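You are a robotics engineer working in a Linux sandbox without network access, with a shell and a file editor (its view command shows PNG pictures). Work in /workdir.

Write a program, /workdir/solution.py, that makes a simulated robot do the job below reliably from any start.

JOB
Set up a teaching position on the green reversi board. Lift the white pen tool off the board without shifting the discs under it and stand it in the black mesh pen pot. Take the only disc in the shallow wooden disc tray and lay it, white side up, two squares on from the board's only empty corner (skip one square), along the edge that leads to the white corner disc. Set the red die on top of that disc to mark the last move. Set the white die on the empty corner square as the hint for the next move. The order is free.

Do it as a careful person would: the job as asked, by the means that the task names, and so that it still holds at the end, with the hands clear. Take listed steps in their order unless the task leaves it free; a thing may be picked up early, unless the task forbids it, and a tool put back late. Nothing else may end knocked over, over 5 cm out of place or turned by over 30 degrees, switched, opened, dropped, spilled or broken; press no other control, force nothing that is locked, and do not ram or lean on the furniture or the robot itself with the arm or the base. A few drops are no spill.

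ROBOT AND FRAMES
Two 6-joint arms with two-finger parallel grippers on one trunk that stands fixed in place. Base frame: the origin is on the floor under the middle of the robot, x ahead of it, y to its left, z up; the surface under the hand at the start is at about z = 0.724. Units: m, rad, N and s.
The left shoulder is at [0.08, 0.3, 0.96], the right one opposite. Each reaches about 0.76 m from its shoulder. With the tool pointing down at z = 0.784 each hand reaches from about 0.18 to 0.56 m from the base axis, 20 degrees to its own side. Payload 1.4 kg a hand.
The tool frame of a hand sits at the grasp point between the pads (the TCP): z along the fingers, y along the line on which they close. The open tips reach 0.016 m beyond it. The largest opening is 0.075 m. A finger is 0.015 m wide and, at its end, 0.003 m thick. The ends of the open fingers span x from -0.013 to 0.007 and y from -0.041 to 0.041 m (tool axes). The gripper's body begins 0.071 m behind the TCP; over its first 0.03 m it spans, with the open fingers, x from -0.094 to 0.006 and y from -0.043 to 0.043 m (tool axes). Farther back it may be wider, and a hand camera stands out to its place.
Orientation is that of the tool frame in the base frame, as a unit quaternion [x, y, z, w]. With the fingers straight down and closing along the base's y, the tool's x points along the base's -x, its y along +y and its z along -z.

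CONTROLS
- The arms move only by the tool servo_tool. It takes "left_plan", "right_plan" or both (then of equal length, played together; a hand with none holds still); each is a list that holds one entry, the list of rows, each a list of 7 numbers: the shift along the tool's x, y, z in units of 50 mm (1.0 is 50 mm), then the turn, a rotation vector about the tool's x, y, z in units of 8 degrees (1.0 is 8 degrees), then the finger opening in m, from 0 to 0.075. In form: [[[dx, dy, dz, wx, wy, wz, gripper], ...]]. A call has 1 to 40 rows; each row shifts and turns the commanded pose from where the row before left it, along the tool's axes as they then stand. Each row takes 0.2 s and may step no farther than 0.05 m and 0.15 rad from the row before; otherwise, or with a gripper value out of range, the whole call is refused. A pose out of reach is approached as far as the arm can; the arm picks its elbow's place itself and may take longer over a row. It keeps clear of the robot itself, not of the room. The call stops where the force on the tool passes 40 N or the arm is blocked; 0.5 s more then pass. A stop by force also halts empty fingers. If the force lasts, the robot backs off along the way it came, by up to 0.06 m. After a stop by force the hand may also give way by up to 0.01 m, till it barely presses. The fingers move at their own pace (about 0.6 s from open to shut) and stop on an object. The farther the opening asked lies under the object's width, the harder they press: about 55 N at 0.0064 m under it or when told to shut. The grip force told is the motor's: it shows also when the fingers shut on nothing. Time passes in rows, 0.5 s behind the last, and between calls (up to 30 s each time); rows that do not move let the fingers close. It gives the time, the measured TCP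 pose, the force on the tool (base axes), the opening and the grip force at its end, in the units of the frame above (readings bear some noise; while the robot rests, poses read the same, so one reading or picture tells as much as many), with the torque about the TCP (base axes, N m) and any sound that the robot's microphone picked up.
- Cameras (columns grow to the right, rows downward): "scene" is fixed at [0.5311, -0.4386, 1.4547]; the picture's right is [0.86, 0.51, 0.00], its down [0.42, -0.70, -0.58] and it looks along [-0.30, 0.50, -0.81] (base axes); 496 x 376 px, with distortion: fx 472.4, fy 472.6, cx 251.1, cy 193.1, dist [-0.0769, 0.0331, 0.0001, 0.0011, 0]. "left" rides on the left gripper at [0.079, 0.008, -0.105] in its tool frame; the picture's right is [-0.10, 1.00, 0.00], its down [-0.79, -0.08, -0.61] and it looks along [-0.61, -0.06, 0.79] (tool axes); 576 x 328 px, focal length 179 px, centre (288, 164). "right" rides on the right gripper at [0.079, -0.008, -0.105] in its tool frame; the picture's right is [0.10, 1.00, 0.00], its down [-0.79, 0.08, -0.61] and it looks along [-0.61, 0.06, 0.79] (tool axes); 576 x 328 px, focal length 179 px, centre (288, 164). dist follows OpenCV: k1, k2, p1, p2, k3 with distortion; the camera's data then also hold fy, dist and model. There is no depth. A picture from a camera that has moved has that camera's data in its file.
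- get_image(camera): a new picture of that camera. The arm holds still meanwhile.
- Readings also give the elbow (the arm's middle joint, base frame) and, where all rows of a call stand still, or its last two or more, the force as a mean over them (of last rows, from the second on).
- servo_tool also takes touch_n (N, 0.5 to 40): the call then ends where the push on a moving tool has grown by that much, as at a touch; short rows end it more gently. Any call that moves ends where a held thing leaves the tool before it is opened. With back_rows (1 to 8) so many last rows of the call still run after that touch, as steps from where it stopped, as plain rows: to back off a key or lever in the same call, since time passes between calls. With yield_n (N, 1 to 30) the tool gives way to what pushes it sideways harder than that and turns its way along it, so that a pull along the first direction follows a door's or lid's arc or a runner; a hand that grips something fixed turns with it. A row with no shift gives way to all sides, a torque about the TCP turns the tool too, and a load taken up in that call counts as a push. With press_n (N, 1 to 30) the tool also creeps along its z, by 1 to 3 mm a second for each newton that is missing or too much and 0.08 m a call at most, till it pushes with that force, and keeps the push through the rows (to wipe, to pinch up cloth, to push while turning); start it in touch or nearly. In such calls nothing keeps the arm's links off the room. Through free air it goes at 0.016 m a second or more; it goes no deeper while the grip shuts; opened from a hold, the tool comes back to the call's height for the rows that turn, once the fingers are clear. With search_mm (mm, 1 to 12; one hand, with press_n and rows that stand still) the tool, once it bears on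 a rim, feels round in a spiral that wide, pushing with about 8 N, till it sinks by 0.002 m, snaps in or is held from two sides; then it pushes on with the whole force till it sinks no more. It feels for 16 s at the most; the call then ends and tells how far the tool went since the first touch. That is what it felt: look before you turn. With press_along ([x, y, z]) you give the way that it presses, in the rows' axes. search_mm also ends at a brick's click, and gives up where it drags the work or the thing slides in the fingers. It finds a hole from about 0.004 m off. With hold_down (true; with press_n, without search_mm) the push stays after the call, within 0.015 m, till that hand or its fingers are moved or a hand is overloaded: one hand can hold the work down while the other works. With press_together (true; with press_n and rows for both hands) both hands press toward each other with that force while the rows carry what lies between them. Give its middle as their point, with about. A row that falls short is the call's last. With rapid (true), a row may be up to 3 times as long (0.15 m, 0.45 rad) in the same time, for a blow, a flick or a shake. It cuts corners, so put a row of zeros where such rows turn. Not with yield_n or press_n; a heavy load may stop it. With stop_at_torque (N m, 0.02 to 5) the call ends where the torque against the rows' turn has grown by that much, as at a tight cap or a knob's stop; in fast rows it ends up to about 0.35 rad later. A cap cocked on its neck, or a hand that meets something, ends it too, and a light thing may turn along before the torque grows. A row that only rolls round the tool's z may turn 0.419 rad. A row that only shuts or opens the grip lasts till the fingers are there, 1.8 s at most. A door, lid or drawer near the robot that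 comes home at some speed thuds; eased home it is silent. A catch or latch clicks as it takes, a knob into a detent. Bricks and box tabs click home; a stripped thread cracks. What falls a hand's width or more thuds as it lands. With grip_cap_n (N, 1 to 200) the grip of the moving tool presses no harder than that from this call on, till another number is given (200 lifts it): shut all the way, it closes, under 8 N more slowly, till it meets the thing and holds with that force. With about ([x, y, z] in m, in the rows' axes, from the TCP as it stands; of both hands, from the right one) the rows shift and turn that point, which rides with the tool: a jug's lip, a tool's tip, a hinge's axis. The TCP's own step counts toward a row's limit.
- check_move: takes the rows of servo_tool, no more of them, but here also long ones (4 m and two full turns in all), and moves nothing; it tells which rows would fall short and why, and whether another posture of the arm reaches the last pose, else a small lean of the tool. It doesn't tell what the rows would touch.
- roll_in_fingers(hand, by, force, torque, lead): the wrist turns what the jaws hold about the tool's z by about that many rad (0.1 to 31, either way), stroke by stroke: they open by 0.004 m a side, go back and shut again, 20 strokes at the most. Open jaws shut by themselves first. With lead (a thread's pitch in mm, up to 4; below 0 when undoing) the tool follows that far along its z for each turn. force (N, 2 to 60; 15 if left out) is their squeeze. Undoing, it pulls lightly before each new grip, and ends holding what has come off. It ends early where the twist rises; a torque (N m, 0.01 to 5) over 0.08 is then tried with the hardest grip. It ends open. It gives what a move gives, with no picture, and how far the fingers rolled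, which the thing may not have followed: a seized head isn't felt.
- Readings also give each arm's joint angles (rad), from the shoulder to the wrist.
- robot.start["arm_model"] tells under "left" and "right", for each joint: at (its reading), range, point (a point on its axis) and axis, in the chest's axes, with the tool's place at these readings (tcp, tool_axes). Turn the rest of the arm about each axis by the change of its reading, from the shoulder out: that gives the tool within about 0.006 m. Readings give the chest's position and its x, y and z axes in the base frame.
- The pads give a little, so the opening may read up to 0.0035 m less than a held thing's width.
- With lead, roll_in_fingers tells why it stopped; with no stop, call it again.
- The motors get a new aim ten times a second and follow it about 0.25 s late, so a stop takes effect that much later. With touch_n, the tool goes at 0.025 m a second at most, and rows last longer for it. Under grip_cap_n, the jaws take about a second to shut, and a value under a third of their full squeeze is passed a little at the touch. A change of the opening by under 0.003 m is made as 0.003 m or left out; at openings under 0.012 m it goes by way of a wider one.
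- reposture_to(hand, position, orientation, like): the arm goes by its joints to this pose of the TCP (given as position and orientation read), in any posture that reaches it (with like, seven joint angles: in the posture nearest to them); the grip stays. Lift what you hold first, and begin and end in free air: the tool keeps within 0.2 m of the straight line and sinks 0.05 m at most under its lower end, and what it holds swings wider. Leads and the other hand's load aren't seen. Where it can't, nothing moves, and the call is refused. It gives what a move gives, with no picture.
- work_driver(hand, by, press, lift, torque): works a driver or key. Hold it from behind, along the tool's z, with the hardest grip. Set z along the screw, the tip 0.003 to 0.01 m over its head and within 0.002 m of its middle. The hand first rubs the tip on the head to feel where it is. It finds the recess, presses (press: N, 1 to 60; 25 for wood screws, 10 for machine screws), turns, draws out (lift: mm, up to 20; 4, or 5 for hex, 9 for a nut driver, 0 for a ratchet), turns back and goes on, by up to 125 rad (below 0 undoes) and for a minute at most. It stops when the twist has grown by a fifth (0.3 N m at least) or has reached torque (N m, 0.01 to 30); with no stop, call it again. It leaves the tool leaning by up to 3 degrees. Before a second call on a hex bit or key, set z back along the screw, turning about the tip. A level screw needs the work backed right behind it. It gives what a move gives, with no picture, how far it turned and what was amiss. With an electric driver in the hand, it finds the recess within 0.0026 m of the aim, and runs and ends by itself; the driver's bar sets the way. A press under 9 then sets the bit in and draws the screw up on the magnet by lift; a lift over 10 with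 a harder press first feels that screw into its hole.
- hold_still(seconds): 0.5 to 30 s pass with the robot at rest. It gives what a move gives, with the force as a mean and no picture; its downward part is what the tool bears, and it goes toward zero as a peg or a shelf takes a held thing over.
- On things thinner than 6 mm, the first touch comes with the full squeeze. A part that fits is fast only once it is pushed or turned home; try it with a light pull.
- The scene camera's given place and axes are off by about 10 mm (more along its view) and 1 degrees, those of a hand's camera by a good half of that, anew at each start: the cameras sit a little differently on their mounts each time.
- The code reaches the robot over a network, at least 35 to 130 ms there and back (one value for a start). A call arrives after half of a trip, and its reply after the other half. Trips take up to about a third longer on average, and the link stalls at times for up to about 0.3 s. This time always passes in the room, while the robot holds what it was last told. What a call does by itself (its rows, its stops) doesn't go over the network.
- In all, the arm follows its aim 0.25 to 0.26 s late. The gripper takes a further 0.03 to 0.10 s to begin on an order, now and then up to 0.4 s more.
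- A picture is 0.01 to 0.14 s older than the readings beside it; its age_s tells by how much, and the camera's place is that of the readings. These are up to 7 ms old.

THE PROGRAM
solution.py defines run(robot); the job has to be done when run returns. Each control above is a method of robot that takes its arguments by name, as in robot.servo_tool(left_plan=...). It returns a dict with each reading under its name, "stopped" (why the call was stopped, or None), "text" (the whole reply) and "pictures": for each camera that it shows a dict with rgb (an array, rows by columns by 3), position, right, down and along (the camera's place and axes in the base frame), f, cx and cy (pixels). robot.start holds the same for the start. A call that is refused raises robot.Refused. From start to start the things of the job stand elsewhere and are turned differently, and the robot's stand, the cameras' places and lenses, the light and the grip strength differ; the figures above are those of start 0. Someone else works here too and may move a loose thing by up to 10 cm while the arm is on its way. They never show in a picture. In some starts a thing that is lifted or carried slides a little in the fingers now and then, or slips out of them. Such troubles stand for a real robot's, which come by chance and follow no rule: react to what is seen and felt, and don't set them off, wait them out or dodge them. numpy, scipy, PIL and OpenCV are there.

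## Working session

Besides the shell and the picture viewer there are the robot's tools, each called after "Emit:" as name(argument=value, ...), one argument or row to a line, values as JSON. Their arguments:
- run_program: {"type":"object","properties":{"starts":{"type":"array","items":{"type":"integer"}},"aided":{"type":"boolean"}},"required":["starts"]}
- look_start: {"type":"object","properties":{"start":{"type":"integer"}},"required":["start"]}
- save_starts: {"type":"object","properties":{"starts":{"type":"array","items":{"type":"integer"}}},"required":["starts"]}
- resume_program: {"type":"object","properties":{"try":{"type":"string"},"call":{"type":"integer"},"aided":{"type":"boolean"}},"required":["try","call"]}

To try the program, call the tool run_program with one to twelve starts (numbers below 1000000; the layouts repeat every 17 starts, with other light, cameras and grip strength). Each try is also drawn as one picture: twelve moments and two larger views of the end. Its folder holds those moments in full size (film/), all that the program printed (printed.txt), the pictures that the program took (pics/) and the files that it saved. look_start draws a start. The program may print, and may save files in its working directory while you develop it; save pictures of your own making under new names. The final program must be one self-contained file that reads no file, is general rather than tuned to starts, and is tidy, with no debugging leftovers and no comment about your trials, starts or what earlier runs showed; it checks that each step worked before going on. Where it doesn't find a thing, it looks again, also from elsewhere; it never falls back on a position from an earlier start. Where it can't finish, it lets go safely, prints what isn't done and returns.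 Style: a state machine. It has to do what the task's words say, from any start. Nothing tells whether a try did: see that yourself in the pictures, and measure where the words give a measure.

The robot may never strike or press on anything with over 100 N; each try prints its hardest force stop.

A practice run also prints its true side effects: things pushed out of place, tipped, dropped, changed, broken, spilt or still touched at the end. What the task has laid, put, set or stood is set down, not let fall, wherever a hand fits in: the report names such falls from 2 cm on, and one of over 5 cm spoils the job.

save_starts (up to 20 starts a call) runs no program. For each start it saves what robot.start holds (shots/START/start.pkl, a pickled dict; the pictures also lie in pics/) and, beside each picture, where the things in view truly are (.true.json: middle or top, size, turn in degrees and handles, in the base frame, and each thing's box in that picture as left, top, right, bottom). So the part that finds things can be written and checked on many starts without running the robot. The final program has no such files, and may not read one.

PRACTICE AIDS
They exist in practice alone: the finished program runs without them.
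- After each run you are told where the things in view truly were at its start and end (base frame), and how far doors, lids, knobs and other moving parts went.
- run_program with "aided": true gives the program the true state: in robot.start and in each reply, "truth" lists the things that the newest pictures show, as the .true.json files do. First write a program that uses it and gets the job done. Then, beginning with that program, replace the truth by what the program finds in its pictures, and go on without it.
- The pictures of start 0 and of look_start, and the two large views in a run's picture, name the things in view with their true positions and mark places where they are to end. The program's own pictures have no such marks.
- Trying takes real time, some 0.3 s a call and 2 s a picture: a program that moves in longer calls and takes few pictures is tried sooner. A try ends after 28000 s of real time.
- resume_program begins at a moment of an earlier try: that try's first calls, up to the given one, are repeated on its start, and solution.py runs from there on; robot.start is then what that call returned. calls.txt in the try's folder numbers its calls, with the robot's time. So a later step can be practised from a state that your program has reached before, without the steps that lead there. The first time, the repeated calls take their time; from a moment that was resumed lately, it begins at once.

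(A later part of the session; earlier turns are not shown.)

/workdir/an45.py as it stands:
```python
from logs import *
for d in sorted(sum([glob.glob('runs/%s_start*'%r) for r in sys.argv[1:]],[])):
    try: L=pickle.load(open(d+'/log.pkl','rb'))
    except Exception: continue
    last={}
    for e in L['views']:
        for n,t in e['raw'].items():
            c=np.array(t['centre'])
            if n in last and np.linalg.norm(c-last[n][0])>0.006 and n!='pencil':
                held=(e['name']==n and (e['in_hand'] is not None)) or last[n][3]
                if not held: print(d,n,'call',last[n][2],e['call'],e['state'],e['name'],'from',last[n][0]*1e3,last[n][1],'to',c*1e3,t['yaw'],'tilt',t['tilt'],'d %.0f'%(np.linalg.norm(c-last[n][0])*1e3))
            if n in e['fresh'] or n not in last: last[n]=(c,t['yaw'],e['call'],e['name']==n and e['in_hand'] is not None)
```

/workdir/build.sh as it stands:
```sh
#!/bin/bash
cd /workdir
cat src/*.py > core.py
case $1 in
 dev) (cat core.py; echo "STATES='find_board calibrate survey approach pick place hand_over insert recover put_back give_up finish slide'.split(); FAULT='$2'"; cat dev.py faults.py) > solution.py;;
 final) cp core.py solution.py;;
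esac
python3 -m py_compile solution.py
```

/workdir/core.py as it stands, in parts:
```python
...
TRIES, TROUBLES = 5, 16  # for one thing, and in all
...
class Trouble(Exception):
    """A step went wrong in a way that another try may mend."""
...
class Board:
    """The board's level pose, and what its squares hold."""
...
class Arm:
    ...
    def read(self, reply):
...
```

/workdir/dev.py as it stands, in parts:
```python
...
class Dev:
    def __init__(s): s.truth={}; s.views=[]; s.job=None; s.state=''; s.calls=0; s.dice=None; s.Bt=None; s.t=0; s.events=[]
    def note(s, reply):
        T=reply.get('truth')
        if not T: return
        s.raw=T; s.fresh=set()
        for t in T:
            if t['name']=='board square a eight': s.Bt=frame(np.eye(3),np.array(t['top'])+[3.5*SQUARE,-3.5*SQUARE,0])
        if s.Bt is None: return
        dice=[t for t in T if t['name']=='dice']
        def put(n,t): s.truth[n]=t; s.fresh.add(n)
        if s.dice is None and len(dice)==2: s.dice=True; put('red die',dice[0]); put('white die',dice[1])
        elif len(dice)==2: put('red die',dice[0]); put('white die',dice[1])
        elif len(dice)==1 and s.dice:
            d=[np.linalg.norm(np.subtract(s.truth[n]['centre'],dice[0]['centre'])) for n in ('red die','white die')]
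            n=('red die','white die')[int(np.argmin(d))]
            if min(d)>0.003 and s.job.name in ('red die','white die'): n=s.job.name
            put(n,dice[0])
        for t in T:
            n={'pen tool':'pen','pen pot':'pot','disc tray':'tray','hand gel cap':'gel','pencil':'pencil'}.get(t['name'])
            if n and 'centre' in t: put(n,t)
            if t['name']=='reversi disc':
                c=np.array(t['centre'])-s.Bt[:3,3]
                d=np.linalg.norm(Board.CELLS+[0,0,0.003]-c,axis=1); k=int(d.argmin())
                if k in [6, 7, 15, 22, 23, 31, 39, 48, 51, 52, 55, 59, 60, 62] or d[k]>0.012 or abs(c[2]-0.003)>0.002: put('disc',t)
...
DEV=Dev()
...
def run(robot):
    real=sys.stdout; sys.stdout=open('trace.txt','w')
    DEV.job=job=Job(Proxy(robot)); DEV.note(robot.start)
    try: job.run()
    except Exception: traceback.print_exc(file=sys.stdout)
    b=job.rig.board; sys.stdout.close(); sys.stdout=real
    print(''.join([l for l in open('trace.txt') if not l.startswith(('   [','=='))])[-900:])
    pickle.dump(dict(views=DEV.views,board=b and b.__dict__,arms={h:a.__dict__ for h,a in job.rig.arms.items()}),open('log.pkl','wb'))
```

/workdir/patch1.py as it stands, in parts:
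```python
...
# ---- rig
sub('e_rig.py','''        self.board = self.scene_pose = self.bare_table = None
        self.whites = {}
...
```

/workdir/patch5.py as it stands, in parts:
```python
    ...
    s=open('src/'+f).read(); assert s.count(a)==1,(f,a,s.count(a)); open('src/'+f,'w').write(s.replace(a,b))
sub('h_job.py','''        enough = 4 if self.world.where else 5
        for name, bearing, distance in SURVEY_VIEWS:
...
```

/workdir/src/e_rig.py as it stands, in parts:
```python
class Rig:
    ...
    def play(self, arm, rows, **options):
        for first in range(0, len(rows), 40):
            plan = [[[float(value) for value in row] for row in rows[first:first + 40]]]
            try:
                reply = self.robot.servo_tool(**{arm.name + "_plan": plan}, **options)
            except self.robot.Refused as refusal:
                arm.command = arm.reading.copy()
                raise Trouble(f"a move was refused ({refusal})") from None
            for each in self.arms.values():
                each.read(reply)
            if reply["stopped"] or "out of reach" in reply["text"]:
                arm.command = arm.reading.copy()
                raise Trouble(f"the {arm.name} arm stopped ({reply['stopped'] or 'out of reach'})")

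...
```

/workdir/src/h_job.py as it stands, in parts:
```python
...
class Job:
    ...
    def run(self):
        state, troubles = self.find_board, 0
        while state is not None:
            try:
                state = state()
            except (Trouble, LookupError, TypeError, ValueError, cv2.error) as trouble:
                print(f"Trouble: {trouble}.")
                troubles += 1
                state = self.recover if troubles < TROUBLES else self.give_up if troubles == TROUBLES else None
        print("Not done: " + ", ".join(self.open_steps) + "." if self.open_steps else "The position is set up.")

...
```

```bash
cd /workdir; cat > patch6.py <<'E'
def sub(f,a,b):
    s=open('src/'+f).read(); assert s.count(a)==1,(f,a,s.count(a)); open('src/'+f,'w').write(s.replace(a,b))
sub('h_job.py','''        state, troubles = self.find_board, 0
''','''        state, remedies = self.find_board, iter([self.recover] * TROUBLES + [self.give_up] * 2)
''')
sub('h_job.py','''as trouble:
                print(f"Trouble: {trouble}.")
                troubles += 1
                state = self.recover if troubles < TROUBLES else self.give_up if troubles == TROUBLES else None
''','''as trouble:  # also from odd pictures
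                print(f"Trouble: {trouble}.")
                state = next(remedies, None)
''')
sub('e_rig.py','''                raise Trouble(f"the {arm.name} arm stopped ({reply['stopped'] or 'out of reach'})")''','''                raise Trouble(reply["stopped"] or f"the {arm.name} arm fell short")''')
s=open('dev.py').read()
s=s.replace("""        if s.Bt is None: return
        dice=""","""        if s.Bt is None: return
        for t in T:
            if t['name']=='reversi disc':
                c=np.array(t['centre'])-s.Bt[:3,3]; d=np.linalg.norm(Board.CELLS+[0,0,0.003]-c,axis=1); k=int(d.argmin())
                if d[k]<0.02 and k not in [6, 7, 15, 22, 23, 31, 39, 48, 51, 52, 55, 59, 60, 62]: s.first.setdefault(k,c); s.last[k]=c
        dice=""").replace("s.events=[]","s.events=[]; s.first={}; s.last={}")
s=s.replace("    pickle.dump(dict(views","    print('discs',len(DEV.first),'largest shift %.1f mm'%(1e3*max([0]+[np.linalg.norm(DEV.first[k]-DEV.last[k]) for k in DEV.first])))\n    pickle.dump(dict(views")
open('dev.py','w').write(s)
E
python3 patch6.py && ./build.sh dev "" && awk 'length>120{print FILENAME": "FNR}' src/*.py; sed -n 1,140p src/h_job.py
```

```text
# ---------------------------------------------------------------- the job

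class Job:
    """The state machine: each state is a method that returns the next state."""

    def __init__(self, robot):
        self.rig = Rig(robot)
        self.left, self.right = self.rig.arms["left"], self.rig.arms["right"]
        self.tries, self.open_steps = dict.fromkeys(THINGS, 0), list(THINGS)
        self.world = self.name = self.arm = self.grasp = self.in_hand = self.carry_on = None
        self.setbacks, self.outlooks = 0, itertools.cycle(BOARD_VIEWS)

    def run(self):
        state, remedies = self.find_board, iter([self.recover] * TROUBLES + [self.give_up] * 2)
        while state is not None:
            try:
                state = state()
            except (Trouble, LookupError, TypeError, ValueError, cv2.error) as trouble:  # also from odd pictures
                print(f"Trouble: {trouble}.")
                state = next(remedies, None)
        print("Not done: " + ", ".join(self.open_steps) + "." if self.open_steps else "The position is set up.")

    # ------------------------------------------------------------ ways

    @property
    def table(self):
        return self.rig.board.table if self.rig.board else TABLE_GUESS

    def holds(self, arm):
        return self.in_hand is not None and arm is self.arm

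    def travel(self, arm, goal):
        """Goes to a pose by the lowest way that is clear."""
        room, start = self.world and self.world.where and self.world.room(None), arm.pose
        points = hand_points(arm.opening)
        if self.holds(arm):
            points = np.vstack([points, transform(self.in_hand, THINGS[self.name].points)])
        options = []
        for height in (0, 0.07, 0.1, 0.14, 0.19, 0.25, 0.3) if room else (0.22, 0.18, 0):
            lifts = np.maximum(self.table + height - np.array([start[2, 3], goal[2, 3]]), 0)
            rise, above = [shifted(start, lifts[0] * UP)] if lifts[0] else [], [shifted(goal, lifts[1] * UP)]
            whole = arm.path(rise + above + [goal], 0.03)
            if whole is None:
                continue
            across = arm.path(rise + above, 0.03)[len(arm.path(rise, 0.03)) - 1:]
            poses = [reading @ arm.departure(joints, arm.error) for reading, joints in across]
            clearance = min(room.clearance(transform(pose, points)).min() for pose in poses) if room else 1
            options.append((clearance, whole))
            if clearance > 0.016:
                break
        self.rig.follow(arm, best(options)[1] if options else None)

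    def park(self, arm):
        side, (height, pitch) = np.sign(arm.points[0, 1]), (0.3, 0.35) if self.holds(arm) else (0.26, 0.05)
        spot = np.r_[arm.points[0, :2], self.table + height] + 0.22 * heading(0.4 * side)
        if np.linalg.norm(arm.pose[:3, 3] - spot) > 0.05:
            self.travel(arm, frame(tool_axes(0.2 * side, pitch), spot))

    def park_both(self):
        for arm in sorted((self.right, self.left), key=self.holds):
            self.park(arm)

    def reach(self, arm, goal):
        """Goes to a pose with the other arm out of the way."""
        self.park(self.left if arm is self.right else self.right)
        self.travel(arm, goal)

    def look_at(self, arm, target, turn=0.0, pitch=0.12, roll=0.0, distance=0.24):
        """A picture of the hand's camera, taken toward a point from the nearest pose within reach."""
        for lean in np.arange(pitch, 0.9, 0.12):
            axes = tool_axes(arm.bearing(target) + turn, lean, roll)
            pose = frame(axes, target + axes[:, 2] * distance / axes[2, 2])
            if arm.ease(pose) > 0.05:
                self.reach(arm, pose)
                break
        return self.rig.look(arm.name)

    def overview(self, name, bearing, distance):
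        arm = self.rig.arms[name]
        return self.look_at(arm, np.r_[arm.points[0, :2], self.table] + distance * heading(bearing))

    def look_around(self):
        """Takes pictures from more and more places until all things are found."""
        self.park_both()
        views, held = self.rig.scene_views(), self.name if self.in_hand is not None else None
        for scene in views:
            self.rig.board.follow(scene)
        outlooks = [outlook for outlook in SURVEY_VIEWS if not self.holds(self.rig.arms[outlook[0]])]
        for count, outlook in enumerate(outlooks, 1):
            views.append(self.overview(*outlook))
            if count >= (3 if self.world.placed else 4) or count == len(outlooks):
                self.world.recognise(views, held)
                if self.world.missing() <= {held}:
                    break

    def lower(self, goal, heights, way=UP, arm=None):
        """Comes down in steps, since each step corrects the one before."""
        arm = arm or self.arm
        for height in heights:
            stop = shifted(goal, height * way)
            self.rig.move(arm, stop, step=0.01)
            if np.linalg.norm((arm.pose - stop)[:3, 3]) > 0.01:
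                raise Trouble(f"something is in the {arm.name} hand's way")

    def touch_down(self, goal, heights, way=UP):
        """Comes down until the held thing stands, which is early if it has slid in the fingers."""
        for height in heights:
            stop = shifted(goal, height * way)
            self.rig.move(self.arm, stop, step=0.01)
            if self.arm.pose[2, 3] > stop[2, 3] + 0.005:
                break

    def has_hold(self):
        return -0.008 < self.arm.opening - THINGS[self.name].width < 0.007 and self.arm.grip == 0

    def check_hold(self):
        if not self.has_hold():
            raise Trouble(f"the {self.name} isn't in the {self.arm.name} hand")

    def let_go(self, spare, rise):
        """Opens the hand and draws it up."""
        arm = self.arm
        self.rig.set_grip(arm, THINGS[self.name].width + spare)
        self.in_hand = None
        self.rig.move(arm, shifted(arm.pose, 0.012 * UP), shifted(arm.pose, rise * UP), step=0.01)

    def aim(self):
        """Corrects the grasp by a close look; False if the thing lies too differently for that."""
        before = self.world.where[self.name]
        now = self.world.look_closer(self.name, self.rig.look(self.arm.name))
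        if now is None:
            raise Trouble(f"the {self.name} isn't where it was")
        change = untwist(inverse(before) @ now)
        self.grasp = now @ inverse(before) @ self.grasp
        return np.linalg.norm(change[:3]) < 0.01 and abs(change[5]) < 0.3

    # ------------------------------------------------------------ states

    def find_board(self):
        """Begins afresh, each time with a look from another place."""
```

Emit:
run_program(
  starts=[1001,1002,1003,1004,1005,1006,1007,1008,1009,1010,1011,1012],
  aided=true,
)

```text
start 1001: the program ran to its end; ended at 417 s after 224 calls; force stops 0; side effects: none; picture: runs/024_start1001/film.png
truly, at the start (base frame, m): pen tool middle [0.419, -0.161, 0.76], turned -90.0 degrees; pen pot top [0.48, 0.34, 0.728], turned -90.0 degrees; reversi disc middle [0.39, 0.2, 0.733], turned -90.0 degrees; board square a six top [0.457, 0.007, 0.748], turned -90.0 degrees; dice middle [0.533, 0.113, 0.732], turned 38.0 degrees; dice middle [0.502, 0.247, 0.732], turned 142.0 degrees; board square a eight top [0.373, 0.007, 0.748], turned -90.0 degrees; pencil middle [0.497, 0.34, 0.801], turned -90.0 degrees; pen pot middle [0.48, 0.34, 0.773], turned -90.0 degrees; reversi disc middle [0.375, -0.289, 0.751], turned 88.0 degrees; reversi disc middle [0.416, -0.29, 0.751], turned -77.0 degrees; reversi disc middle [0.46, -0.287, 0.751], turned -114.0 degrees; disc tray middle [0.39, 0.2, 0.733], turned -90.0 degrees; reversi disc middle [0.5, -0.288, 0.751], turned -151.0 degrees; reversi disc middle [0.373, -0.244, 0.751], turned 51.0 degrees; reversi disc middle [0.415, -0.247, 0.751], turned 14.0 degrees
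truly, at the end (base frame, m): pen tool middle [0.473, 0.339, 0.785], turned -30.0 degrees; pen pot top [0.48, 0.34, 0.728], turned -90.0 degrees; reversi disc middle [0.458, 0.006, 0.751], turned -149.0 degrees; board square a six top [0.457, 0.007, 0.748], turned -90.0 degrees; dice middle [0.608, 0.104, 0.732], turned 34.0 degrees; dice middle [0.373, 0.005, 0.756], turned 103.0 degrees; board square a eight top [0.373, 0.007, 0.748], turned -90.0 degrees; reversi disc middle [0.375, -0.289, 0.751], turned 88.0 degrees; reversi disc middle [0.373, -0.244, 0.751], turned 51.0 degrees; reversi disc middle [0.416, -0.29, 0.751], turned -77.0 degrees; pencil middle [0.496, 0.342, 0.801], turned -91.0 degrees; pen pot middle [0.48, 0.34, 0.773], turned -90.0 degrees; reversi disc middle [0.415, -0.247, 0.751], turned 14.0 degrees; reversi disc middle [0.371, -0.203, 0.751], turned -23.0 degrees; reversi disc middle [0.46, -0.287, 0.751], turned -114.0 degrees; reversi disc middle [0.457, -0.245, 0.751], turned -97.0 degrees
Trouble: the red die isn't where it was.
Trouble: something is in the left hand's way.
Trouble: the red die isn't in the left hand.
Trouble: the left arm fell short.
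Trouble: something is in the left hand's way.
Trouble: something is in the left hand's way.
Not done: red die.

discs 28 largest shift 0.0 mm

start 1002: the program ran to its end; ended at 343 s after 184 calls; force stops 0; side effects: none; picture: runs/024_start1002/film.png
truly, at the start (base frame, m): pen tool middle [0.419, -0.261, 0.76], turned -90.0 degrees; pen pot top [0.48, 0.24, 0.728], turned -90.0 degrees; reversi disc middle [0.39, 0.1, 0.733], turned -90.0 degrees; board square a six top [0.457, -0.093, 0.748], turned -90.0 degrees; dice middle [0.554, 0.083, 0.732], turned -1.0 degrees; dice middle [0.513, -0.014, 0.732], turned 160.0 degrees; board square a eight top [0.373, -0.093, 0.748], turned -90.0 degrees; reversi disc middle [0.415, -0.133, 0.751], turned 179.0 degrees; reversi disc middle [0.372, -0.179, 0.751], turned 78.0 degrees; reversi disc middle [0.413, -0.177, 0.751], turned -70.0 degrees; reversi disc middle [0.371, -0.218, 0.751], turned -171.0 degrees; reversi disc middle [0.457, -0.176, 0.751], turned 142.0 degrees; reversi disc middle [0.414, -0.22, 0.751], turned 41.0 degrees; disc tray middle [0.39, 0.1, 0.733], turned -90.0 degrees; pencil middle [0.497, 0.24, 0.801], turned -90.0 degrees; reversi disc middle [0.461, -0.218, 0.751], turned -144.0 degrees
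truly, at the end (base frame, m): pen tool middle [0.479, 0.236, 0.785], turned 47.0 degrees; pen pot top [0.48, 0.24, 0.728], turned -90.0 degrees; reversi disc middle [0.459, -0.092, 0.751], turned -25.0 degrees; board square a six top [0.457, -0.093, 0.748], turned -90.0 degrees; dice middle [0.456, -0.091, 0.762], turned -44.0 degrees; dice middle [0.375, -0.091, 0.756], turned -68.0 degrees; board square a eight top [0.373, -0.093, 0.748], turned -90.0 degrees; reversi disc middle [0.375, -0.389, 0.751], turned 88.0 degrees; reversi disc middle [0.373, -0.344, 0.751], turned 51.0 degrees; reversi disc middle [0.371, -0.303, 0.751], turned -23.0 degrees; reversi disc middle [0.416, -0.39, 0.751], turned -77.0 degrees; reversi disc middle [0.415, -0.347, 0.751], turned 14.0 degrees; reversi disc middle [0.374, -0.26, 0.751], turned -60.0 degrees; reversi disc middle [0.417, -0.301, 0.751], turned -134.0 degrees; reversi disc middle [0.371, -0.218, 0.751], turned -171.0 degrees; reversi disc middle [0.415, -0.259, 0.751], turned 115.0 degrees
truly, parts that move: tablet power key slides from 0 (shut) to 1 (open) mm: -0 at the start, -0 to -0 on the way, -0 at the end
The position is set up.

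discs 31 largest shift 0.0 mm

start 1003: the program ran to its end; ended at 316 s after 168 calls; force stops 0; side effects: none; picture: runs/024_start1003/film.png
truly, at the start (base frame, m): pen tool middle [0.369, -0.161, 0.76], turned -90.0 degrees; pen pot top [0.43, 0.34, 0.728], turned -90.0 degrees; reversi disc middle [0.34, 0.2, 0.733], turned -90.0 degrees; board square a six top [0.407, 0.007, 0.748], turned -90.0 degrees; dice middle [0.487, 0.119, 0.732], turned -64.0 degrees; dice middle [0.426, 0.247, 0.732], turned -36.0 degrees; board square a eight top [0.323, 0.007, 0.748], turned -90.0 degrees; reversi disc middle [0.322, -0.079, 0.751], turned 78.0 degrees; reversi disc middle [0.365, -0.033, 0.751], turned 179.0 degrees; reversi disc middle [0.321, -0.118, 0.751], turned -171.0 degrees; reversi disc middle [0.363, -0.076, 0.751], turned -70.0 degrees; reversi disc middle [0.364, -0.12, 0.751], turned 41.0 degrees; reversi disc middle [0.324, -0.16, 0.751], turned -60.0 degrees; pencil middle [0.447, 0.34, 0.801], turned -90.0 degrees; reversi disc middle [0.407, -0.076, 0.751], turned 142.0 degrees; reversi disc middle [0.365, -0.159, 0.751], turned 115.0 degrees
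truly, at the end (base frame, m): pen tool middle [0.434, 0.339, 0.787], turned 37.0 degrees; pen pot top [0.431, 0.344, 0.728], turned -89.0 degrees; reversi disc middle [0.406, 0.004, 0.751], turned -169.0 degrees; board square a six top [0.407, 0.007, 0.748], turned -90.0 degrees; dice middle [0.406, 0.005, 0.762], turned -38.0 degrees; dice middle [0.323, 0.007, 0.756], turned -76.0 degrees; board square a eight top [0.323, 0.007, 0.748], turned -90.0 degrees; reversi disc middle [0.325, -0.289, 0.751], turned 88.0 degrees; pencil middle [0.446, 0.328, 0.803], turned -100.0 degrees; reversi disc middle [0.366, -0.29, 0.751], turned -77.0 degrees; reversi disc middle [0.324, -0.244, 0.751], turned 51.0 degrees; pen pot middle [0.431, 0.344, 0.773], turned -89.0 degrees; reversi disc middle [0.365, -0.247, 0.751], turned 14.0 degrees; reversi disc middle [0.41, -0.287, 0.751], turned -114.0 degrees; reversi disc middle [0.321, -0.203, 0.751], turned -23.0 degrees; reversi disc middle [0.407, -0.245, 0.751], turned -97.0 degrees
truly, parts that move: tablet volume minus key slides from 0 (shut) to 1 (open) mm: -0 at the start, -0 to -0 on the way, -0 at the end
The position is set up.

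discs 29 largest shift 1.4 mm

start 1004: the program ran to its end; ended at 328 s after 172 calls; force stops 0; side effects: none; picture: runs/024_start1004/film.png
truly, at the start (base frame, m): pen tool middle [0.419, -0.211, 0.76], turned -90.0 degrees; pen pot top [0.48, 0.29, 0.728], turned -90.0 degrees; reversi disc middle [0.39, 0.15, 0.733], turned -90.0 degrees; board square a six top [0.457, -0.043, 0.748], turned -90.0 degrees; dice middle [0.541, 0.059, 0.732], turned -10.0 degrees; dice middle [0.558, 0.12, 0.732], turned -113.0 degrees; board square a eight top [0.373, -0.043, 0.748], turned -90.0 degrees; reversi disc middle [0.372, -0.129, 0.751], turned 78.0 degrees; reversi disc middle [0.415, -0.083, 0.751], turned 179.0 degrees; reversi disc middle [0.413, -0.127, 0.751], turned -70.0 degrees; reversi disc middle [0.371, -0.168, 0.751], turned -171.0 degrees; reversi disc middle [0.414, -0.17, 0.751], turned 41.0 degrees; reversi disc middle [0.457, -0.126, 0.751], turned 142.0 degrees; reversi disc middle [0.374, -0.21, 0.751], turned -60.0 degrees; reversi disc middle [0.415, -0.209, 0.751], turned 115.0 degrees; reversi disc middle [0.461, -0.168, 0.751], turned -144.0 degrees
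truly, at the end (base frame, m): pen tool middle [0.479, 0.286, 0.785], turned 53.0 degrees; pen pot top [0.48, 0.29, 0.728], turned -90.0 degrees; reversi disc middle [0.456, -0.041, 0.751], turned -36.0 degrees; board square a six top [0.457, -0.043, 0.748], turned -90.0 degrees; dice middle [0.455, -0.04, 0.762], turned -38.0 degrees; dice middle [0.372, -0.041, 0.756], turned -135.0 degrees; board square a eight top [0.373, -0.043, 0.748], turned -90.0 degrees; reversi disc middle [0.375, -0.339, 0.751], turned 88.0 degrees; reversi disc middle [0.373, -0.294, 0.751], turned 51.0 degrees; reversi disc middle [0.416, -0.34, 0.751], turned -77.0 degrees; reversi disc middle [0.371, -0.253, 0.751], turned -23.0 degrees; reversi disc middle [0.415, -0.297, 0.751], turned 14.0 degrees; pencil middle [0.497, 0.283, 0.801], turned -87.0 degrees; reversi disc middle [0.46, -0.337, 0.751], turned -114.0 degrees; reversi disc middle [0.417, -0.251, 0.751], turned -134.0 degrees; pen pot middle [0.48, 0.29, 0.773], turned -90.0 degrees
The position is set up.

discs 28 largest shift 0.0 mm

start 1005: the program ran to its end; ended at 331 s after 172 calls; force stops 0; side effects: none; picture: runs/024_start1005/film.png
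truly, at the start (base frame, m): pen tool middle [0.369, -0.211, 0.76], turned -90.0 degrees; pen pot top [0.43, 0.29, 0.728], turned -90.0 degrees; reversi disc middle [0.34, 0.15, 0.733], turned -90.0 degrees; board square a six top [0.407, -0.043, 0.748], turned -90.0 degrees; dice middle [0.47, 0.198, 0.732], turned 134.0 degrees; dice middle [0.428, 0.15, 0.732], turned 129.0 degrees; board square a eight top [0.323, -0.043, 0.748], turned -90.0 degrees; pencil middle [0.447, 0.29, 0.801], turned -90.0 degrees; reversi disc middle [0.322, -0.129, 0.751], turned 78.0 degrees; reversi disc middle [0.365, -0.083, 0.751], turned 179.0 degrees; pen pot middle [0.43, 0.29, 0.773], turned -90.0 degrees; reversi disc middle [0.363, -0.127, 0.751], turned -70.0 degrees; disc tray middle [0.34, 0.15, 0.733], turned -90.0 degrees; reversi disc middle [0.321, -0.168, 0.751], turned -171.0 degrees; reversi disc middle [0.364, -0.17, 0.751], turned 41.0 degrees; reversi disc middle [0.407, -0.126, 0.751], turned 142.0 degrees
truly, at the end (base frame, m): pen tool middle [0.45, 0.302, 0.791], turned 158.0 degrees; pen pot top [0.43, 0.29, 0.728], turned -90.0 degrees; reversi disc middle [0.406, -0.043, 0.751], turned -153.0 degrees; board square a six top [0.407, -0.043, 0.748], turned -90.0 degrees; dice middle [0.404, -0.043, 0.762], turned 47.0 degrees; dice middle [0.321, -0.041, 0.756], turned -21.0 degrees; board square a eight top [0.323, -0.043, 0.748], turned -90.0 degrees; reversi disc middle [0.325, -0.339, 0.751], turned 88.0 degrees; reversi disc middle [0.366, -0.34, 0.751], turned -77.0 degrees; reversi disc middle [0.323, -0.294, 0.751], turned 51.0 degrees; reversi disc middle [0.365, -0.297, 0.751], turned 14.0 degrees; pencil middle [0.447, 0.288, 0.801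], turned -91.0 degrees; reversi disc middle [0.321, -0.253, 0.751], turned -23.0 degrees; reversi disc middle [0.41, -0.337, 0.751], turned -114.0 degrees; pen pot middle [0.43, 0.29, 0.773], turned -90.0 degrees; reversi disc middle [0.407, -0.295, 0.751], turned -97.0 degrees
The position is set up.

discs 25 largest shift 1.0 mm

start 1006: the program ran to its end; ended at 328 s after 172 calls; force stops 0; side effects: none; picture: runs/024_start1006/film.png
truly, at the start (base frame, m): pen tool middle [0.469, -0.211, 0.76], turned -90.0 degrees; pen pot top [0.53, 0.29, 0.728], turned -90.0 degrees; reversi disc middle [0.44, 0.15, 0.733], turned -90.0 degrees; board square a six top [0.507, -0.043, 0.748], turned -90.0 degrees; dice middle [0.597, 0.194, 0.732], turned -26.0 degrees; dice middle [0.538, 0.146, 0.732], turned 115.0 degrees; board square a eight top [0.423, -0.043, 0.748], turned -90.0 degrees; reversi disc middle [0.425, -0.339, 0.751], turned 88.0 degrees; reversi disc middle [0.466, -0.339, 0.751], turned -77.0 degrees; reversi disc middle [0.424, -0.294, 0.751], turned 51.0 degrees; reversi disc middle [0.51, -0.337, 0.751], turned -114.0 degrees; reversi disc middle [0.465, -0.297, 0.751], turned 14.0 degrees; reversi disc middle [0.421, -0.253, 0.751], turned -23.0 degrees; reversi disc middle [0.507, -0.295, 0.751], turned -97.0 degrees; reversi disc middle [0.55, -0.338, 0.751], turned -151.0 degrees; reversi disc middle [0.467, -0.251, 0.751], turned -134.0 degrees
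truly, at the end (base frame, m): pen tool middle [0.525, 0.291, 0.785], turned -40.0 degrees; pen pot top [0.53, 0.29, 0.728], turned -90.0 degrees; reversi disc middle [0.509, -0.04, 0.751], turned -80.0 degrees; board square a six top [0.507, -0.043, 0.748], turned -90.0 degrees; dice middle [0.509, -0.04, 0.762], turned -37.0 degrees; dice middle [0.421, -0.041, 0.756], turned -13.0 degrees; board square a eight top [0.423, -0.043, 0.748], turned -90.0 degrees; reversi disc middle [0.425, -0.339, 0.751], turned 88.0 degrees; reversi disc middle [0.424, -0.294, 0.751], turned 51.0 degrees; reversi disc middle [0.421, -0.253, 0.751], turned -23.0 degrees; reversi disc middle [0.466, -0.339, 0.751], turned -77.0 degrees; reversi disc middle [0.465, -0.297, 0.751], turned 14.0 degrees; reversi disc middle [0.424, -0.21, 0.751], turned -60.0 degrees; reversi disc middle [0.467, -0.251, 0.751], turned -134.0 degrees; reversi disc middle [0.51, -0.337, 0.751], turned -114.0 degrees; reversi disc middle [0.507, -0.295, 0.751], turned -97.0 degrees
The position is set up.

discs 26 largest shift 0.0 mm

start 1007: the program ran to its end; ended at 328 s after 171 calls; force stops 0; side effects: none; picture: runs/024_start1007/film.png
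truly, at the start (base frame, m): pen tool middle [0.469, -0.161, 0.76], turned -90.0 degrees; pen pot top [0.53, 0.34, 0.728], turned -90.0 degrees; reversi disc middle [0.44, 0.2, 0.733], turned -90.0 degrees; board square a six top [0.507, 0.007, 0.748], turned -90.0 degrees; dice middle [0.566, 0.094, 0.732], turned -126.0 degrees; dice middle [0.551, 0.148, 0.732], turned 61.0 degrees; board square a eight top [0.423, 0.007, 0.748], turned -90.0 degrees; reversi disc middle [0.425, -0.289, 0.751], turned 88.0 degrees; reversi disc middle [0.466, -0.29, 0.751], turned -77.0 degrees; disc tray middle [0.44, 0.2, 0.733], turned -90.0 degrees; reversi disc middle [0.51, -0.287, 0.751], turned -114.0 degrees; reversi disc middle [0.423, -0.244, 0.751], turned 51.0 degrees; reversi disc middle [0.465, -0.247, 0.751], turned 14.0 degrees; pencil middle [0.547, 0.34, 0.801], turned -90.0 degrees; reversi disc middle [0.55, -0.288, 0.751], turned -151.0 degrees; reversi disc middle [0.507, -0.245, 0.751], turned -97.0 degrees
truly, at the end (base frame, m): pen tool middle [0.53, 0.336, 0.785], turned 47.0 degrees; pen pot top [0.53, 0.34, 0.728], turned -90.0 degrees; reversi disc middle [0.507, 0.005, 0.751], turned -165.0 degrees; board square a six top [0.507, 0.007, 0.748], turned -90.0 degrees; dice middle [0.508, 0.004, 0.762], turned -125.0 degrees; dice middle [0.422, 0.005, 0.756], turned 110.0 degrees; board square a eight top [0.423, 0.007, 0.748], turned -90.0 degrees; reversi disc middle [0.425, -0.289, 0.751], turned 88.0 degrees; reversi disc middle [0.423, -0.244, 0.751], turned 51.0 degrees; reversi disc middle [0.466, -0.29, 0.751], turned -77.0 degrees; reversi disc middle [0.421, -0.203, 0.751], turned -23.0 degrees; reversi disc middle [0.465, -0.247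, 0.751], turned 14.0 degrees; pencil middle [0.545, 0.326, 0.802], turned -90.0 degrees; reversi disc middle [0.51, -0.287, 0.751], turned -114.0 degrees; pen pot middle [0.53, 0.34, 0.773], turned -90.0 degrees; reversi disc middle [0.467, -0.201, 0.751], turned -134.0 degrees
The position is set up.

discs 27 largest shift 1.0 mm

start 1008: the program ran to its end; ended at 347 s after 174 calls; force stops 0; side effects: none; picture: runs/024_start1008/film.png
truly, at the start (base frame, m): pen tool middle [0.469, -0.211, 0.76], turned -90.0 degrees; pen pot top [0.53, 0.29, 0.728], turned -90.0 degrees; reversi disc middle [0.44, 0.15, 0.733], turned -90.0 degrees; board square a six top [0.507, -0.043, 0.748], turned -90.0 degrees; dice middle [0.421, 0.031, 0.732], turned -73.0 degrees; dice middle [0.521, 0.155, 0.732], turned 110.0 degrees; board square a eight top [0.423, -0.043, 0.748], turned -90.0 degrees; disc tray middle [0.44, 0.15, 0.733], turned -90.0 degrees; pencil middle [0.547, 0.29, 0.801], turned -90.0 degrees; pen pot middle [0.53, 0.29, 0.773], turned -90.0 degrees; reversi disc middle [0.425, -0.339, 0.751], turned 88.0 degrees; reversi disc middle [0.466, -0.339, 0.751], turned -77.0 degrees; reversi disc middle [0.424, -0.294, 0.751], turned 51.0 degrees; reversi disc middle [0.51, -0.337, 0.751], turned -114.0 degrees; reversi disc middle [0.465, -0.297, 0.751], turned 14.0 degrees; hand gel cap middle [0.658, 0.17, 0.805], turned -70.0 degrees
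truly, at the end (base frame, m): pen tool middle [0.523, 0.291, 0.785], turned 38.0 degrees; pen pot top [0.53, 0.29, 0.728], turned -90.0 degrees; reversi disc middle [0.508, -0.044, 0.751], turned -167.0 degrees; board square a six top [0.507, -0.043, 0.748], turned -90.0 degrees; dice middle [0.507, -0.045, 0.762], turned -38.0 degrees; dice middle [0.424, -0.042, 0.756], turned 67.0 degrees; board square a eight top [0.423, -0.043, 0.748], turned -90.0 degrees; reversi disc middle [0.425, -0.339, 0.751], turned 88.0 degrees; reversi disc middle [0.423, -0.294, 0.751], turned 51.0 degrees; reversi disc middle [0.421, -0.253, 0.751], turned -23.0 degrees; reversi disc middle [0.466, -0.34, 0.751], turned -77.0 degrees; reversi disc middle [0.465, -0.297, 0.751], turned 14.0 degrees; reversi disc middle [0.424, -0.21, 0.751], turned -60.0 degrees; reversi disc middle [0.467, -0.251, 0.751], turned -134.0 degrees; reversi disc middle [0.51, -0.337, 0.751], turned -114.0 degrees; pencil middle [0.546, 0.289, 0.8], turned -90.0 degrees
The position is set up.

discs 25 largest shift 1.0 mm

start 1009: the program ran to its end; ended at 320 s after 171 calls; force stops 0; side effects: none; picture: runs/024_start1009/film.png
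truly, at the start (base frame, m): pen tool middle [0.369, -0.211, 0.76], turned -90.0 degrees; pen pot top [0.43, 0.29, 0.728], turned -90.0 degrees; reversi disc middle [0.34, 0.15, 0.733], turned -90.0 degrees; board square a six top [0.407, -0.043, 0.748], turned -90.0 degrees; dice middle [0.443, 0.162, 0.732], turned -69.0 degrees; dice middle [0.486, 0.134, 0.732], turned 9.0 degrees; board square a eight top [0.323, -0.043, 0.748], turned -90.0 degrees; reversi disc middle [0.365, -0.083, 0.751], turned 179.0 degrees; reversi disc middle [0.322, -0.129, 0.751], turned 78.0 degrees; reversi disc middle [0.363, -0.126, 0.751], turned -70.0 degrees; reversi disc middle [0.321, -0.168, 0.751], turned -171.0 degrees; reversi disc middle [0.407, -0.126, 0.751], turned 142.0 degrees; reversi disc middle [0.364, -0.17, 0.751], turned 41.0 degrees; reversi disc middle [0.411, -0.168, 0.751], turned -144.0 degrees; reversi disc middle [0.452, -0.085, 0.751], turned -80.0 degrees; reversi disc middle [0.324, -0.21, 0.751], turned -60.0 degrees
truly, at the end (base frame, m): pen tool middle [0.447, 0.305, 0.791], turned 158.0 degrees; pen pot top [0.43, 0.29, 0.728], turned -90.0 degrees; reversi disc middle [0.407, -0.041, 0.751], turned -33.0 degrees; board square a six top [0.407, -0.043, 0.748], turned -90.0 degrees; dice middle [0.404, -0.04, 0.762], turned -135.0 degrees; dice middle [0.322, -0.04, 0.756], turned -93.0 degrees; board square a eight top [0.323, -0.043, 0.748], turned -90.0 degrees; reversi disc middle [0.325, -0.339, 0.751], turned 88.0 degrees; reversi disc middle [0.366, -0.339, 0.751], turned -77.0 degrees; reversi disc middle [0.324, -0.294, 0.751], turned 51.0 degrees; reversi disc middle [0.365, -0.297, 0.751], turned 14.0 degrees; pencil middle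 [0.446, 0.285, 0.801], turned -104.0 degrees; reversi disc middle [0.321, -0.253, 0.751], turned -23.0 degrees; reversi disc middle [0.41, -0.337, 0.751], turned -114.0 degrees; pen pot middle [0.43, 0.29, 0.773], turned -90.0 degrees; reversi disc middle [0.407, -0.295, 0.751], turned -97.0 degrees
truly, parts that move: tablet power key slides from 0 (shut) to 1 (open) mm: -0 at the start, -0 to -0 on the way, -0 at the end
The position is set up.

discs 25 largest shift 0.0 mm

start 1010: the program ran to its end; ended at 323 s after 173 calls; force stops 0; side effects: none; picture: runs/024_start1010/film.png
truly, at the start (base frame, m): pen tool middle [0.419, -0.261, 0.76], turned -90.0 degrees; pen pot top [0.48, 0.24, 0.728], turned -90.0 degrees; reversi disc middle [0.39, 0.1, 0.733], turned -90.0 degrees; board square a six top [0.457, -0.093, 0.748], turned -90.0 degrees; dice middle [0.384, -0.006, 0.732], turned -67.0 degrees; dice middle [0.477, -0.018, 0.732], turned -12.0 degrees; board square a eight top [0.373, -0.093, 0.748], turned -90.0 degrees; reversi disc middle [0.375, -0.389, 0.751], turned 88.0 degrees; reversi disc middle [0.373, -0.344, 0.751], turned 51.0 degrees; reversi disc middle [0.416, -0.39, 0.751], turned -77.0 degrees; disc tray middle [0.39, 0.1, 0.733], turned -90.0 degrees; reversi disc middle [0.415, -0.347, 0.751], turned 14.0 degrees; reversi disc middle [0.371, -0.303, 0.751], turned -23.0 degrees; reversi disc middle [0.46, -0.387, 0.751], turned -114.0 degrees; reversi disc middle [0.417, -0.301, 0.751], turned -134.0 degrees; reversi disc middle [0.457, -0.345, 0.751], turned -97.0 degrees
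truly, at the end (base frame, m): pen tool middle [0.477, 0.242, 0.785], turned -20.0 degrees; pen pot top [0.48, 0.24, 0.728], turned -90.0 degrees; reversi disc middle [0.458, -0.093, 0.751], turned -23.0 degrees; board square a six top [0.457, -0.093, 0.748], turned -90.0 degrees; dice middle [0.459, -0.095, 0.762], turned -152.0 degrees; dice middle [0.374, -0.093, 0.756], turned 24.0 degrees; board square a eight top [0.373, -0.093, 0.748], turned -90.0 degrees; reversi disc middle [0.375, -0.389, 0.751], turned 88.0 degrees; reversi disc middle [0.373, -0.344, 0.751], turned 51.0 degrees; reversi disc middle [0.371, -0.303, 0.751], turned -23.0 degrees; reversi disc middle [0.416, -0.39, 0.751], turned -77.0 degrees; reversi disc middle [0.415, -0.347, 0.751], turned 14.0 degrees; reversi disc middle [0.374, -0.26, 0.751], turned -60.0 degrees; reversi disc middle [0.417, -0.301, 0.751], turned -134.0 degrees; reversi disc middle [0.46, -0.387, 0.751], turned -114.0 degrees; reversi disc middle [0.457, -0.345, 0.751], turned -97.0 degrees
The position is set up.

discs 28 largest shift 0.0 mm

start 1011: the program ran to its end; ended at 360 s after 192 calls; force stops 0; side effects: none; picture: runs/024_start1011/film.png
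truly, at the start (base frame, m): pen tool middle [0.419, -0.211, 0.76], turned -90.0 degrees; pen pot top [0.48, 0.29, 0.728], turned -90.0 degrees; reversi disc middle [0.39, 0.15, 0.733], turned -90.0 degrees; board square a six top [0.457, -0.043, 0.748], turned -90.0 degrees; dice middle [0.559, 0.058, 0.732], turned 116.0 degrees; dice middle [0.511, 0.206, 0.732], turned -166.0 degrees; board square a eight top [0.373, -0.043, 0.748], turned -90.0 degrees; reversi disc middle [0.372, -0.129, 0.751], turned 78.0 degrees; pencil middle [0.497, 0.29, 0.801], turned -90.0 degrees; reversi disc middle [0.415, -0.083, 0.751], turned 179.0 degrees; reversi disc middle [0.371, -0.168, 0.751], turned -171.0 degrees; disc tray middle [0.39, 0.15, 0.733], turned -90.0 degrees; reversi disc middle [0.413, -0.127, 0.751], turned -70.0 degrees; pen pot middle [0.48, 0.29, 0.773], turned -90.0 degrees; reversi disc middle [0.414, -0.17, 0.751], turned 41.0 degrees; reversi disc middle [0.374, -0.21, 0.751], turned -60.0 degrees
truly, at the end (base frame, m): pen tool middle [0.48, 0.292, 0.788], turned 35.0 degrees; pen pot top [0.48, 0.29, 0.728], turned -90.0 degrees; reversi disc middle [0.458, -0.04, 0.751], turned -152.0 degrees; board square a six top [0.457, -0.043, 0.748], turned -90.0 degrees; dice middle [0.457, -0.038, 0.762], turned 138.0 degrees; dice middle [0.376, -0.043, 0.756], turned 131.0 degrees; board square a eight top [0.373, -0.043, 0.748], turned -90.0 degrees; reversi disc middle [0.375, -0.339, 0.751], turned 88.0 degrees; reversi disc middle [0.373, -0.294, 0.751], turned 51.0 degrees; reversi disc middle [0.416, -0.34, 0.751], turned -77.0 degrees; reversi disc middle [0.371, -0.253, 0.751], turned -23.0 degrees; reversi disc middle [0.415, -0.297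, 0.751], turned 14.0 degrees; reversi disc middle [0.417, -0.251, 0.751], turned -134.0 degrees; reversi disc middle [0.46, -0.337, 0.751], turned -114.0 degrees; reversi disc middle [0.374, -0.21, 0.751], turned -60.0 degrees; reversi disc middle [0.457, -0.295, 0.751], turned -97.0 degrees
truly, parts that move: tablet power key slides from 0 (shut) to 1 (open) mm: -0 at the start, -0 to -0 on the way, -0 at the end; tablet volume plus key slides from 0 (shut) to 1 (open) mm: -0 at the start, -0 to -0 on the way, -0 at the end
Trouble: the white die isn't where it was.
The position is set up.

discs 31 largest shift 0.0 mm

start 1012: the program ran to its end; ended at 326 s after 172 calls; force stops 0; side effects: none; picture: runs/024_start1012/film.png
truly, at the start (base frame, m): pen tool middle [0.369, -0.211, 0.76], turned -90.0 degrees; pen pot top [0.43, 0.29, 0.728], turned -90.0 degrees; reversi disc middle [0.34, 0.15, 0.733], turned -90.0 degrees; board square a six top [0.407, -0.043, 0.748], turned -90.0 degrees; dice middle [0.49, 0.048, 0.732], turned -94.0 degrees; dice middle [0.424, 0.053, 0.732], turned -132.0 degrees; board square a eight top [0.323, -0.043, 0.748], turned -90.0 degrees; reversi disc middle [0.322, -0.129, 0.751], turned 78.0 degrees; pencil middle [0.447, 0.29, 0.801], turned -90.0 degrees; reversi disc middle [0.363, -0.126, 0.751], turned -70.0 degrees; reversi disc middle [0.365, -0.083, 0.751], turned 179.0 degrees; reversi disc middle [0.321, -0.168, 0.751], turned -171.0 degrees; reversi disc middle [0.364, -0.17, 0.751], turned 41.0 degrees; disc tray middle [0.34, 0.15, 0.733], turned -90.0 degrees; reversi disc middle [0.407, -0.126, 0.751], turned 142.0 degrees; pen pot middle [0.43, 0.29, 0.773], turned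 -90.0 degrees
truly, at the end (base frame, m): pen tool middle [0.448, 0.305, 0.791], turned 174.0 degrees; pen pot top [0.43, 0.29, 0.728], turned -90.0 degrees; reversi disc middle [0.408, -0.04, 0.751], turned -16.0 degrees; board square a six top [0.407, -0.043, 0.748], turned -90.0 degrees; dice middle [0.408, -0.04, 0.762], turned -45.0 degrees; dice middle [0.321, -0.043, 0.756], turned -157.0 degrees; board square a eight top [0.323, -0.043, 0.748], turned -90.0 degrees; reversi disc middle [0.325, -0.339, 0.751], turned 88.0 degrees; reversi disc middle [0.324, -0.294, 0.751], turned 51.0 degrees; reversi disc middle [0.366, -0.339, 0.751], turned -77.0 degrees; reversi disc middle [0.365, -0.297, 0.751], turned 14.0 degrees; reversi disc middle [0.321, -0.253, 0.751], turned -23.0 degrees; reversi disc middle [0.41, -0.337, 0.751], turned -114.0 degrees; pencil middle [0.447, 0.29, 0.801], turned -90.0 degrees; reversi disc middle [0.367, -0.251, 0.751], turned -134.0 degrees; reversi disc middle [0.407, -0.295, 0.751], turned -97.0 degrees
The position is set up.

discs 28 largest shift 0.0 mm
```

```bash
cd /workdir; awk '/== approach red die/{p=1} /== survey/{p=0} /recognise/{print} p' runs/024_start1001/trace.txt | cut -c1-215 | sed 's/tray.*red die/red die/; s/pen e.*//' | head -90; python3 an45.py 024
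```

```text
   [37] recognise 5 red die e[0.6 0.1 0. ] 
   [69] recognise 5 red die e[0.5 0.3 0. ] 
== approach red die cpu 12 call 69
   [70] t148 right 14 rows to [ 264.2 -384.2  988. ] err [ 0.8 -0.1  1.7] F [-2.5  1.6 -1.7] open 75.0
   [71] t152 left 16 rows to [514.3 108.7 788.4] err [-1.4  0.   1.7] F [-5.4  2.1  0.5] open 46.2
   [73] look left fit True true in tool [-28.   54.1  73. ] tilt 0
   [73] fit red die q 0.00 moved [33.2 -1.2  1. ]
Trouble: the red die isn't where it was.
== recover red die cpu 13 call 73
   [74] t156 left 5 rows to [516.  107.5 834.1] err [ 1.  -0.8 -3.2] F [ 0.   0.1 -1.5] open 32.3
   [82] recognise 4 red die e[0.9 0.9 0. ] 
== approach red die cpu 16 call 82
   [83] t175 left 14 rows to [587.8  94.1 788.6] err [ 0.2  0.8 -0.6] F [-6.9  2.4  0.6] open 32.3
   [85] look left fit True true in tool [20.1 -6.4 49.3] tilt 0
   [85] fit red die q 0.84 moved [-0.9 -0.5 -4.8]
   [87] t179 left 2 rows to [590.1  94.2 783.3] err [ 1.5 -1.2 10.5] F [-3.4  0.8  3.8] open 32.1
Trouble: something is in the left hand's way.
== recover red die cpu 17 call 87
   [89] t182 left 5 rows to [587.5  95.4 820.4] err [ -2.5   1.  -12.3] F [-0.3 -0.7 -2.3] open 32.3
   [97] recognise 4 red die e[0.9 0.7 0. ] 
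   [127] recognise 4 red die e[0.9 0.8 0. ] 
   [173] recognise 4 red die e[0.9 0.9 0. ] pen ? disc e[ 0.5 -0.3  0. ] white die e[0.7 0.1 0. ] end 0.55 off [2.0, 182.7, 2.1]
== approach red die cpu 26 call 173
   [174] t333 left 18 rows to [586.3  86.1 788.8] err [-0.2 -1.6 -0.3] F [-6.9  3.5  1.4] open 41.7
   [176] look left fit True true in tool [15.2  7.2 49.1] tilt 0
   [176] fit red die q 0.92 moved [ 0.1  0.1 -2.1]
   [177] t336 left 2 rows to [587.4  92.3 775.4] err [-0.8  0.6  2.3] F [ 1.2 -0.2  1.6] open 31.6
   [178] look left fit True true in tool [13.2  3.2 38.3] tilt 0
   [178] fit red die q 0.93 moved [ 0.1  0.1 -1.6]
== pick red die cpu 27 call 178
   [179] t338 left 2 rows to [589.5  90.7 762.4] err [ 1.5 -0.9  2.7] F [-2.   0.   0.9] open 31.6
   [180] t339 left 1 rows to [590.1  90.7 755.2] err [ 2.1 -1.   2.6] F [-1.7 -0.2  2.2] open 31.6
   [181] t340 left 1 rows to [589.7  90.6 750.3] err [ 1.9 -1.1  1.8] F [-2.3  0.5  3. ] open 31.6
   [182] t341 left 1 rows to [589.3  90.9 749.1] err [ 1.3 -0.3  0.2] F [ 0.5 -1.4  0.8] open 31.8
Trouble: the red die isn't in the left hand.
== recover red die cpu 27 call 183
   [184] text ["left hand out of reach, approached as far as the arm can: row 1 (row 1: the arm can't take that pose from this posture; short by 0.0 m and 0.052 rad)"]
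Trouble: the left arm fell short.
== recover red die cpu 27 call 184
   [186] t347 left 5 rows to [582.5  96.8 788.2] err [ -6.9   3.1 -11.4] F [ 1.  -0.1 -1.4] open 39.6
   [194] recognise 4 red die e[0.9 0.8 0. ] pen ? disc e[ 0.4 -0.3  0. ] white die e[0.7 0.  0. ] end 0.53 off [1.9, 182.7, 2.1]
== approach red die cpu 29 call 194
   [195] t368 left 14 rows to [587.3  90.6 791.4] err [-0.4 -2.6  2.3] F [-7.5  2.6  1.4] open 39.6
   [197] look left fit True true in tool [23.8 -4.5 50. ] tilt 0
   [197] fit red die q 0.80 moved [-0.8 -0.3 -6.1]
   [199] t372 left 2 rows to [588.4  91.7 783.4] err [-0.4 -4.  10.5] F [ 1.3 -0.7  4.2] open 31.6
Trouble: something is in the left hand's way.
== recover red die cpu 30 call 199
   [200] t374 left 5 rows to [585.5  92.3 828.6] err [-2.8  0.6 -4.2] F [ 2.  -0.8 -1.9] open 31.6
   [208] recognise 4 red die e[0.9 0.8 0. ] pen ? disc e[ 0.4 -0.5  0. ] white die e[0.7 0.2 0. ] end 0.54 off [2.0, 182.8, 1.9]
== approach red die cpu 32 call 208
   [209] t393 left 14 rows to [590.8  90.2 790.5] err [ 3.2 -2.9  1.4] F [-7.1  2.2  0.9] open 31.6
   [211] look left fit True true in tool [25.5 -6.1 48.7] tilt 0
   [211] fit red die q 0.83 moved [-0.8 -0.3 -5.5]
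   [213] t396 left 2 rows to [591.   90.7 783. ] err [ 2.3 -5.2 10.1] F [-0.8 -1.2  3.9] open 31.6
Trouble: something is in the left hand's way.
== recover red die cpu 33 call 213
   [215] t400 left 5 rows to [584.6  94.9 818.8] err [ -6.3   4.  -13.6] F [ 3.5 -2.  -2.6] open 31.6
   [223] recognise 4 red die e[0.9 0.7 0. ] pen ? disc e[ 0.3 -0.4  0. ] white die e[ 0.7 -0.   0. ] end 0.57 off [1.9, 182.8, 2.2]
runs/024_start1001 red die call 69 73 approach red die from [533. 113. 732.] 38.0 to [608. 104. 732.] 34.0 tilt 0 d 76
runs/024_start1002 disc call 43 46 approach disc from [390. 100. 733.] -90.0 to [390. 130. 733.] -91.0 tilt 0 d 30
runs/024_start1011 white die call 104 107 approach white die from [511. 206. 732.] -166.0 to [487. 148. 732.] -151.0 tilt 0 d 63
```

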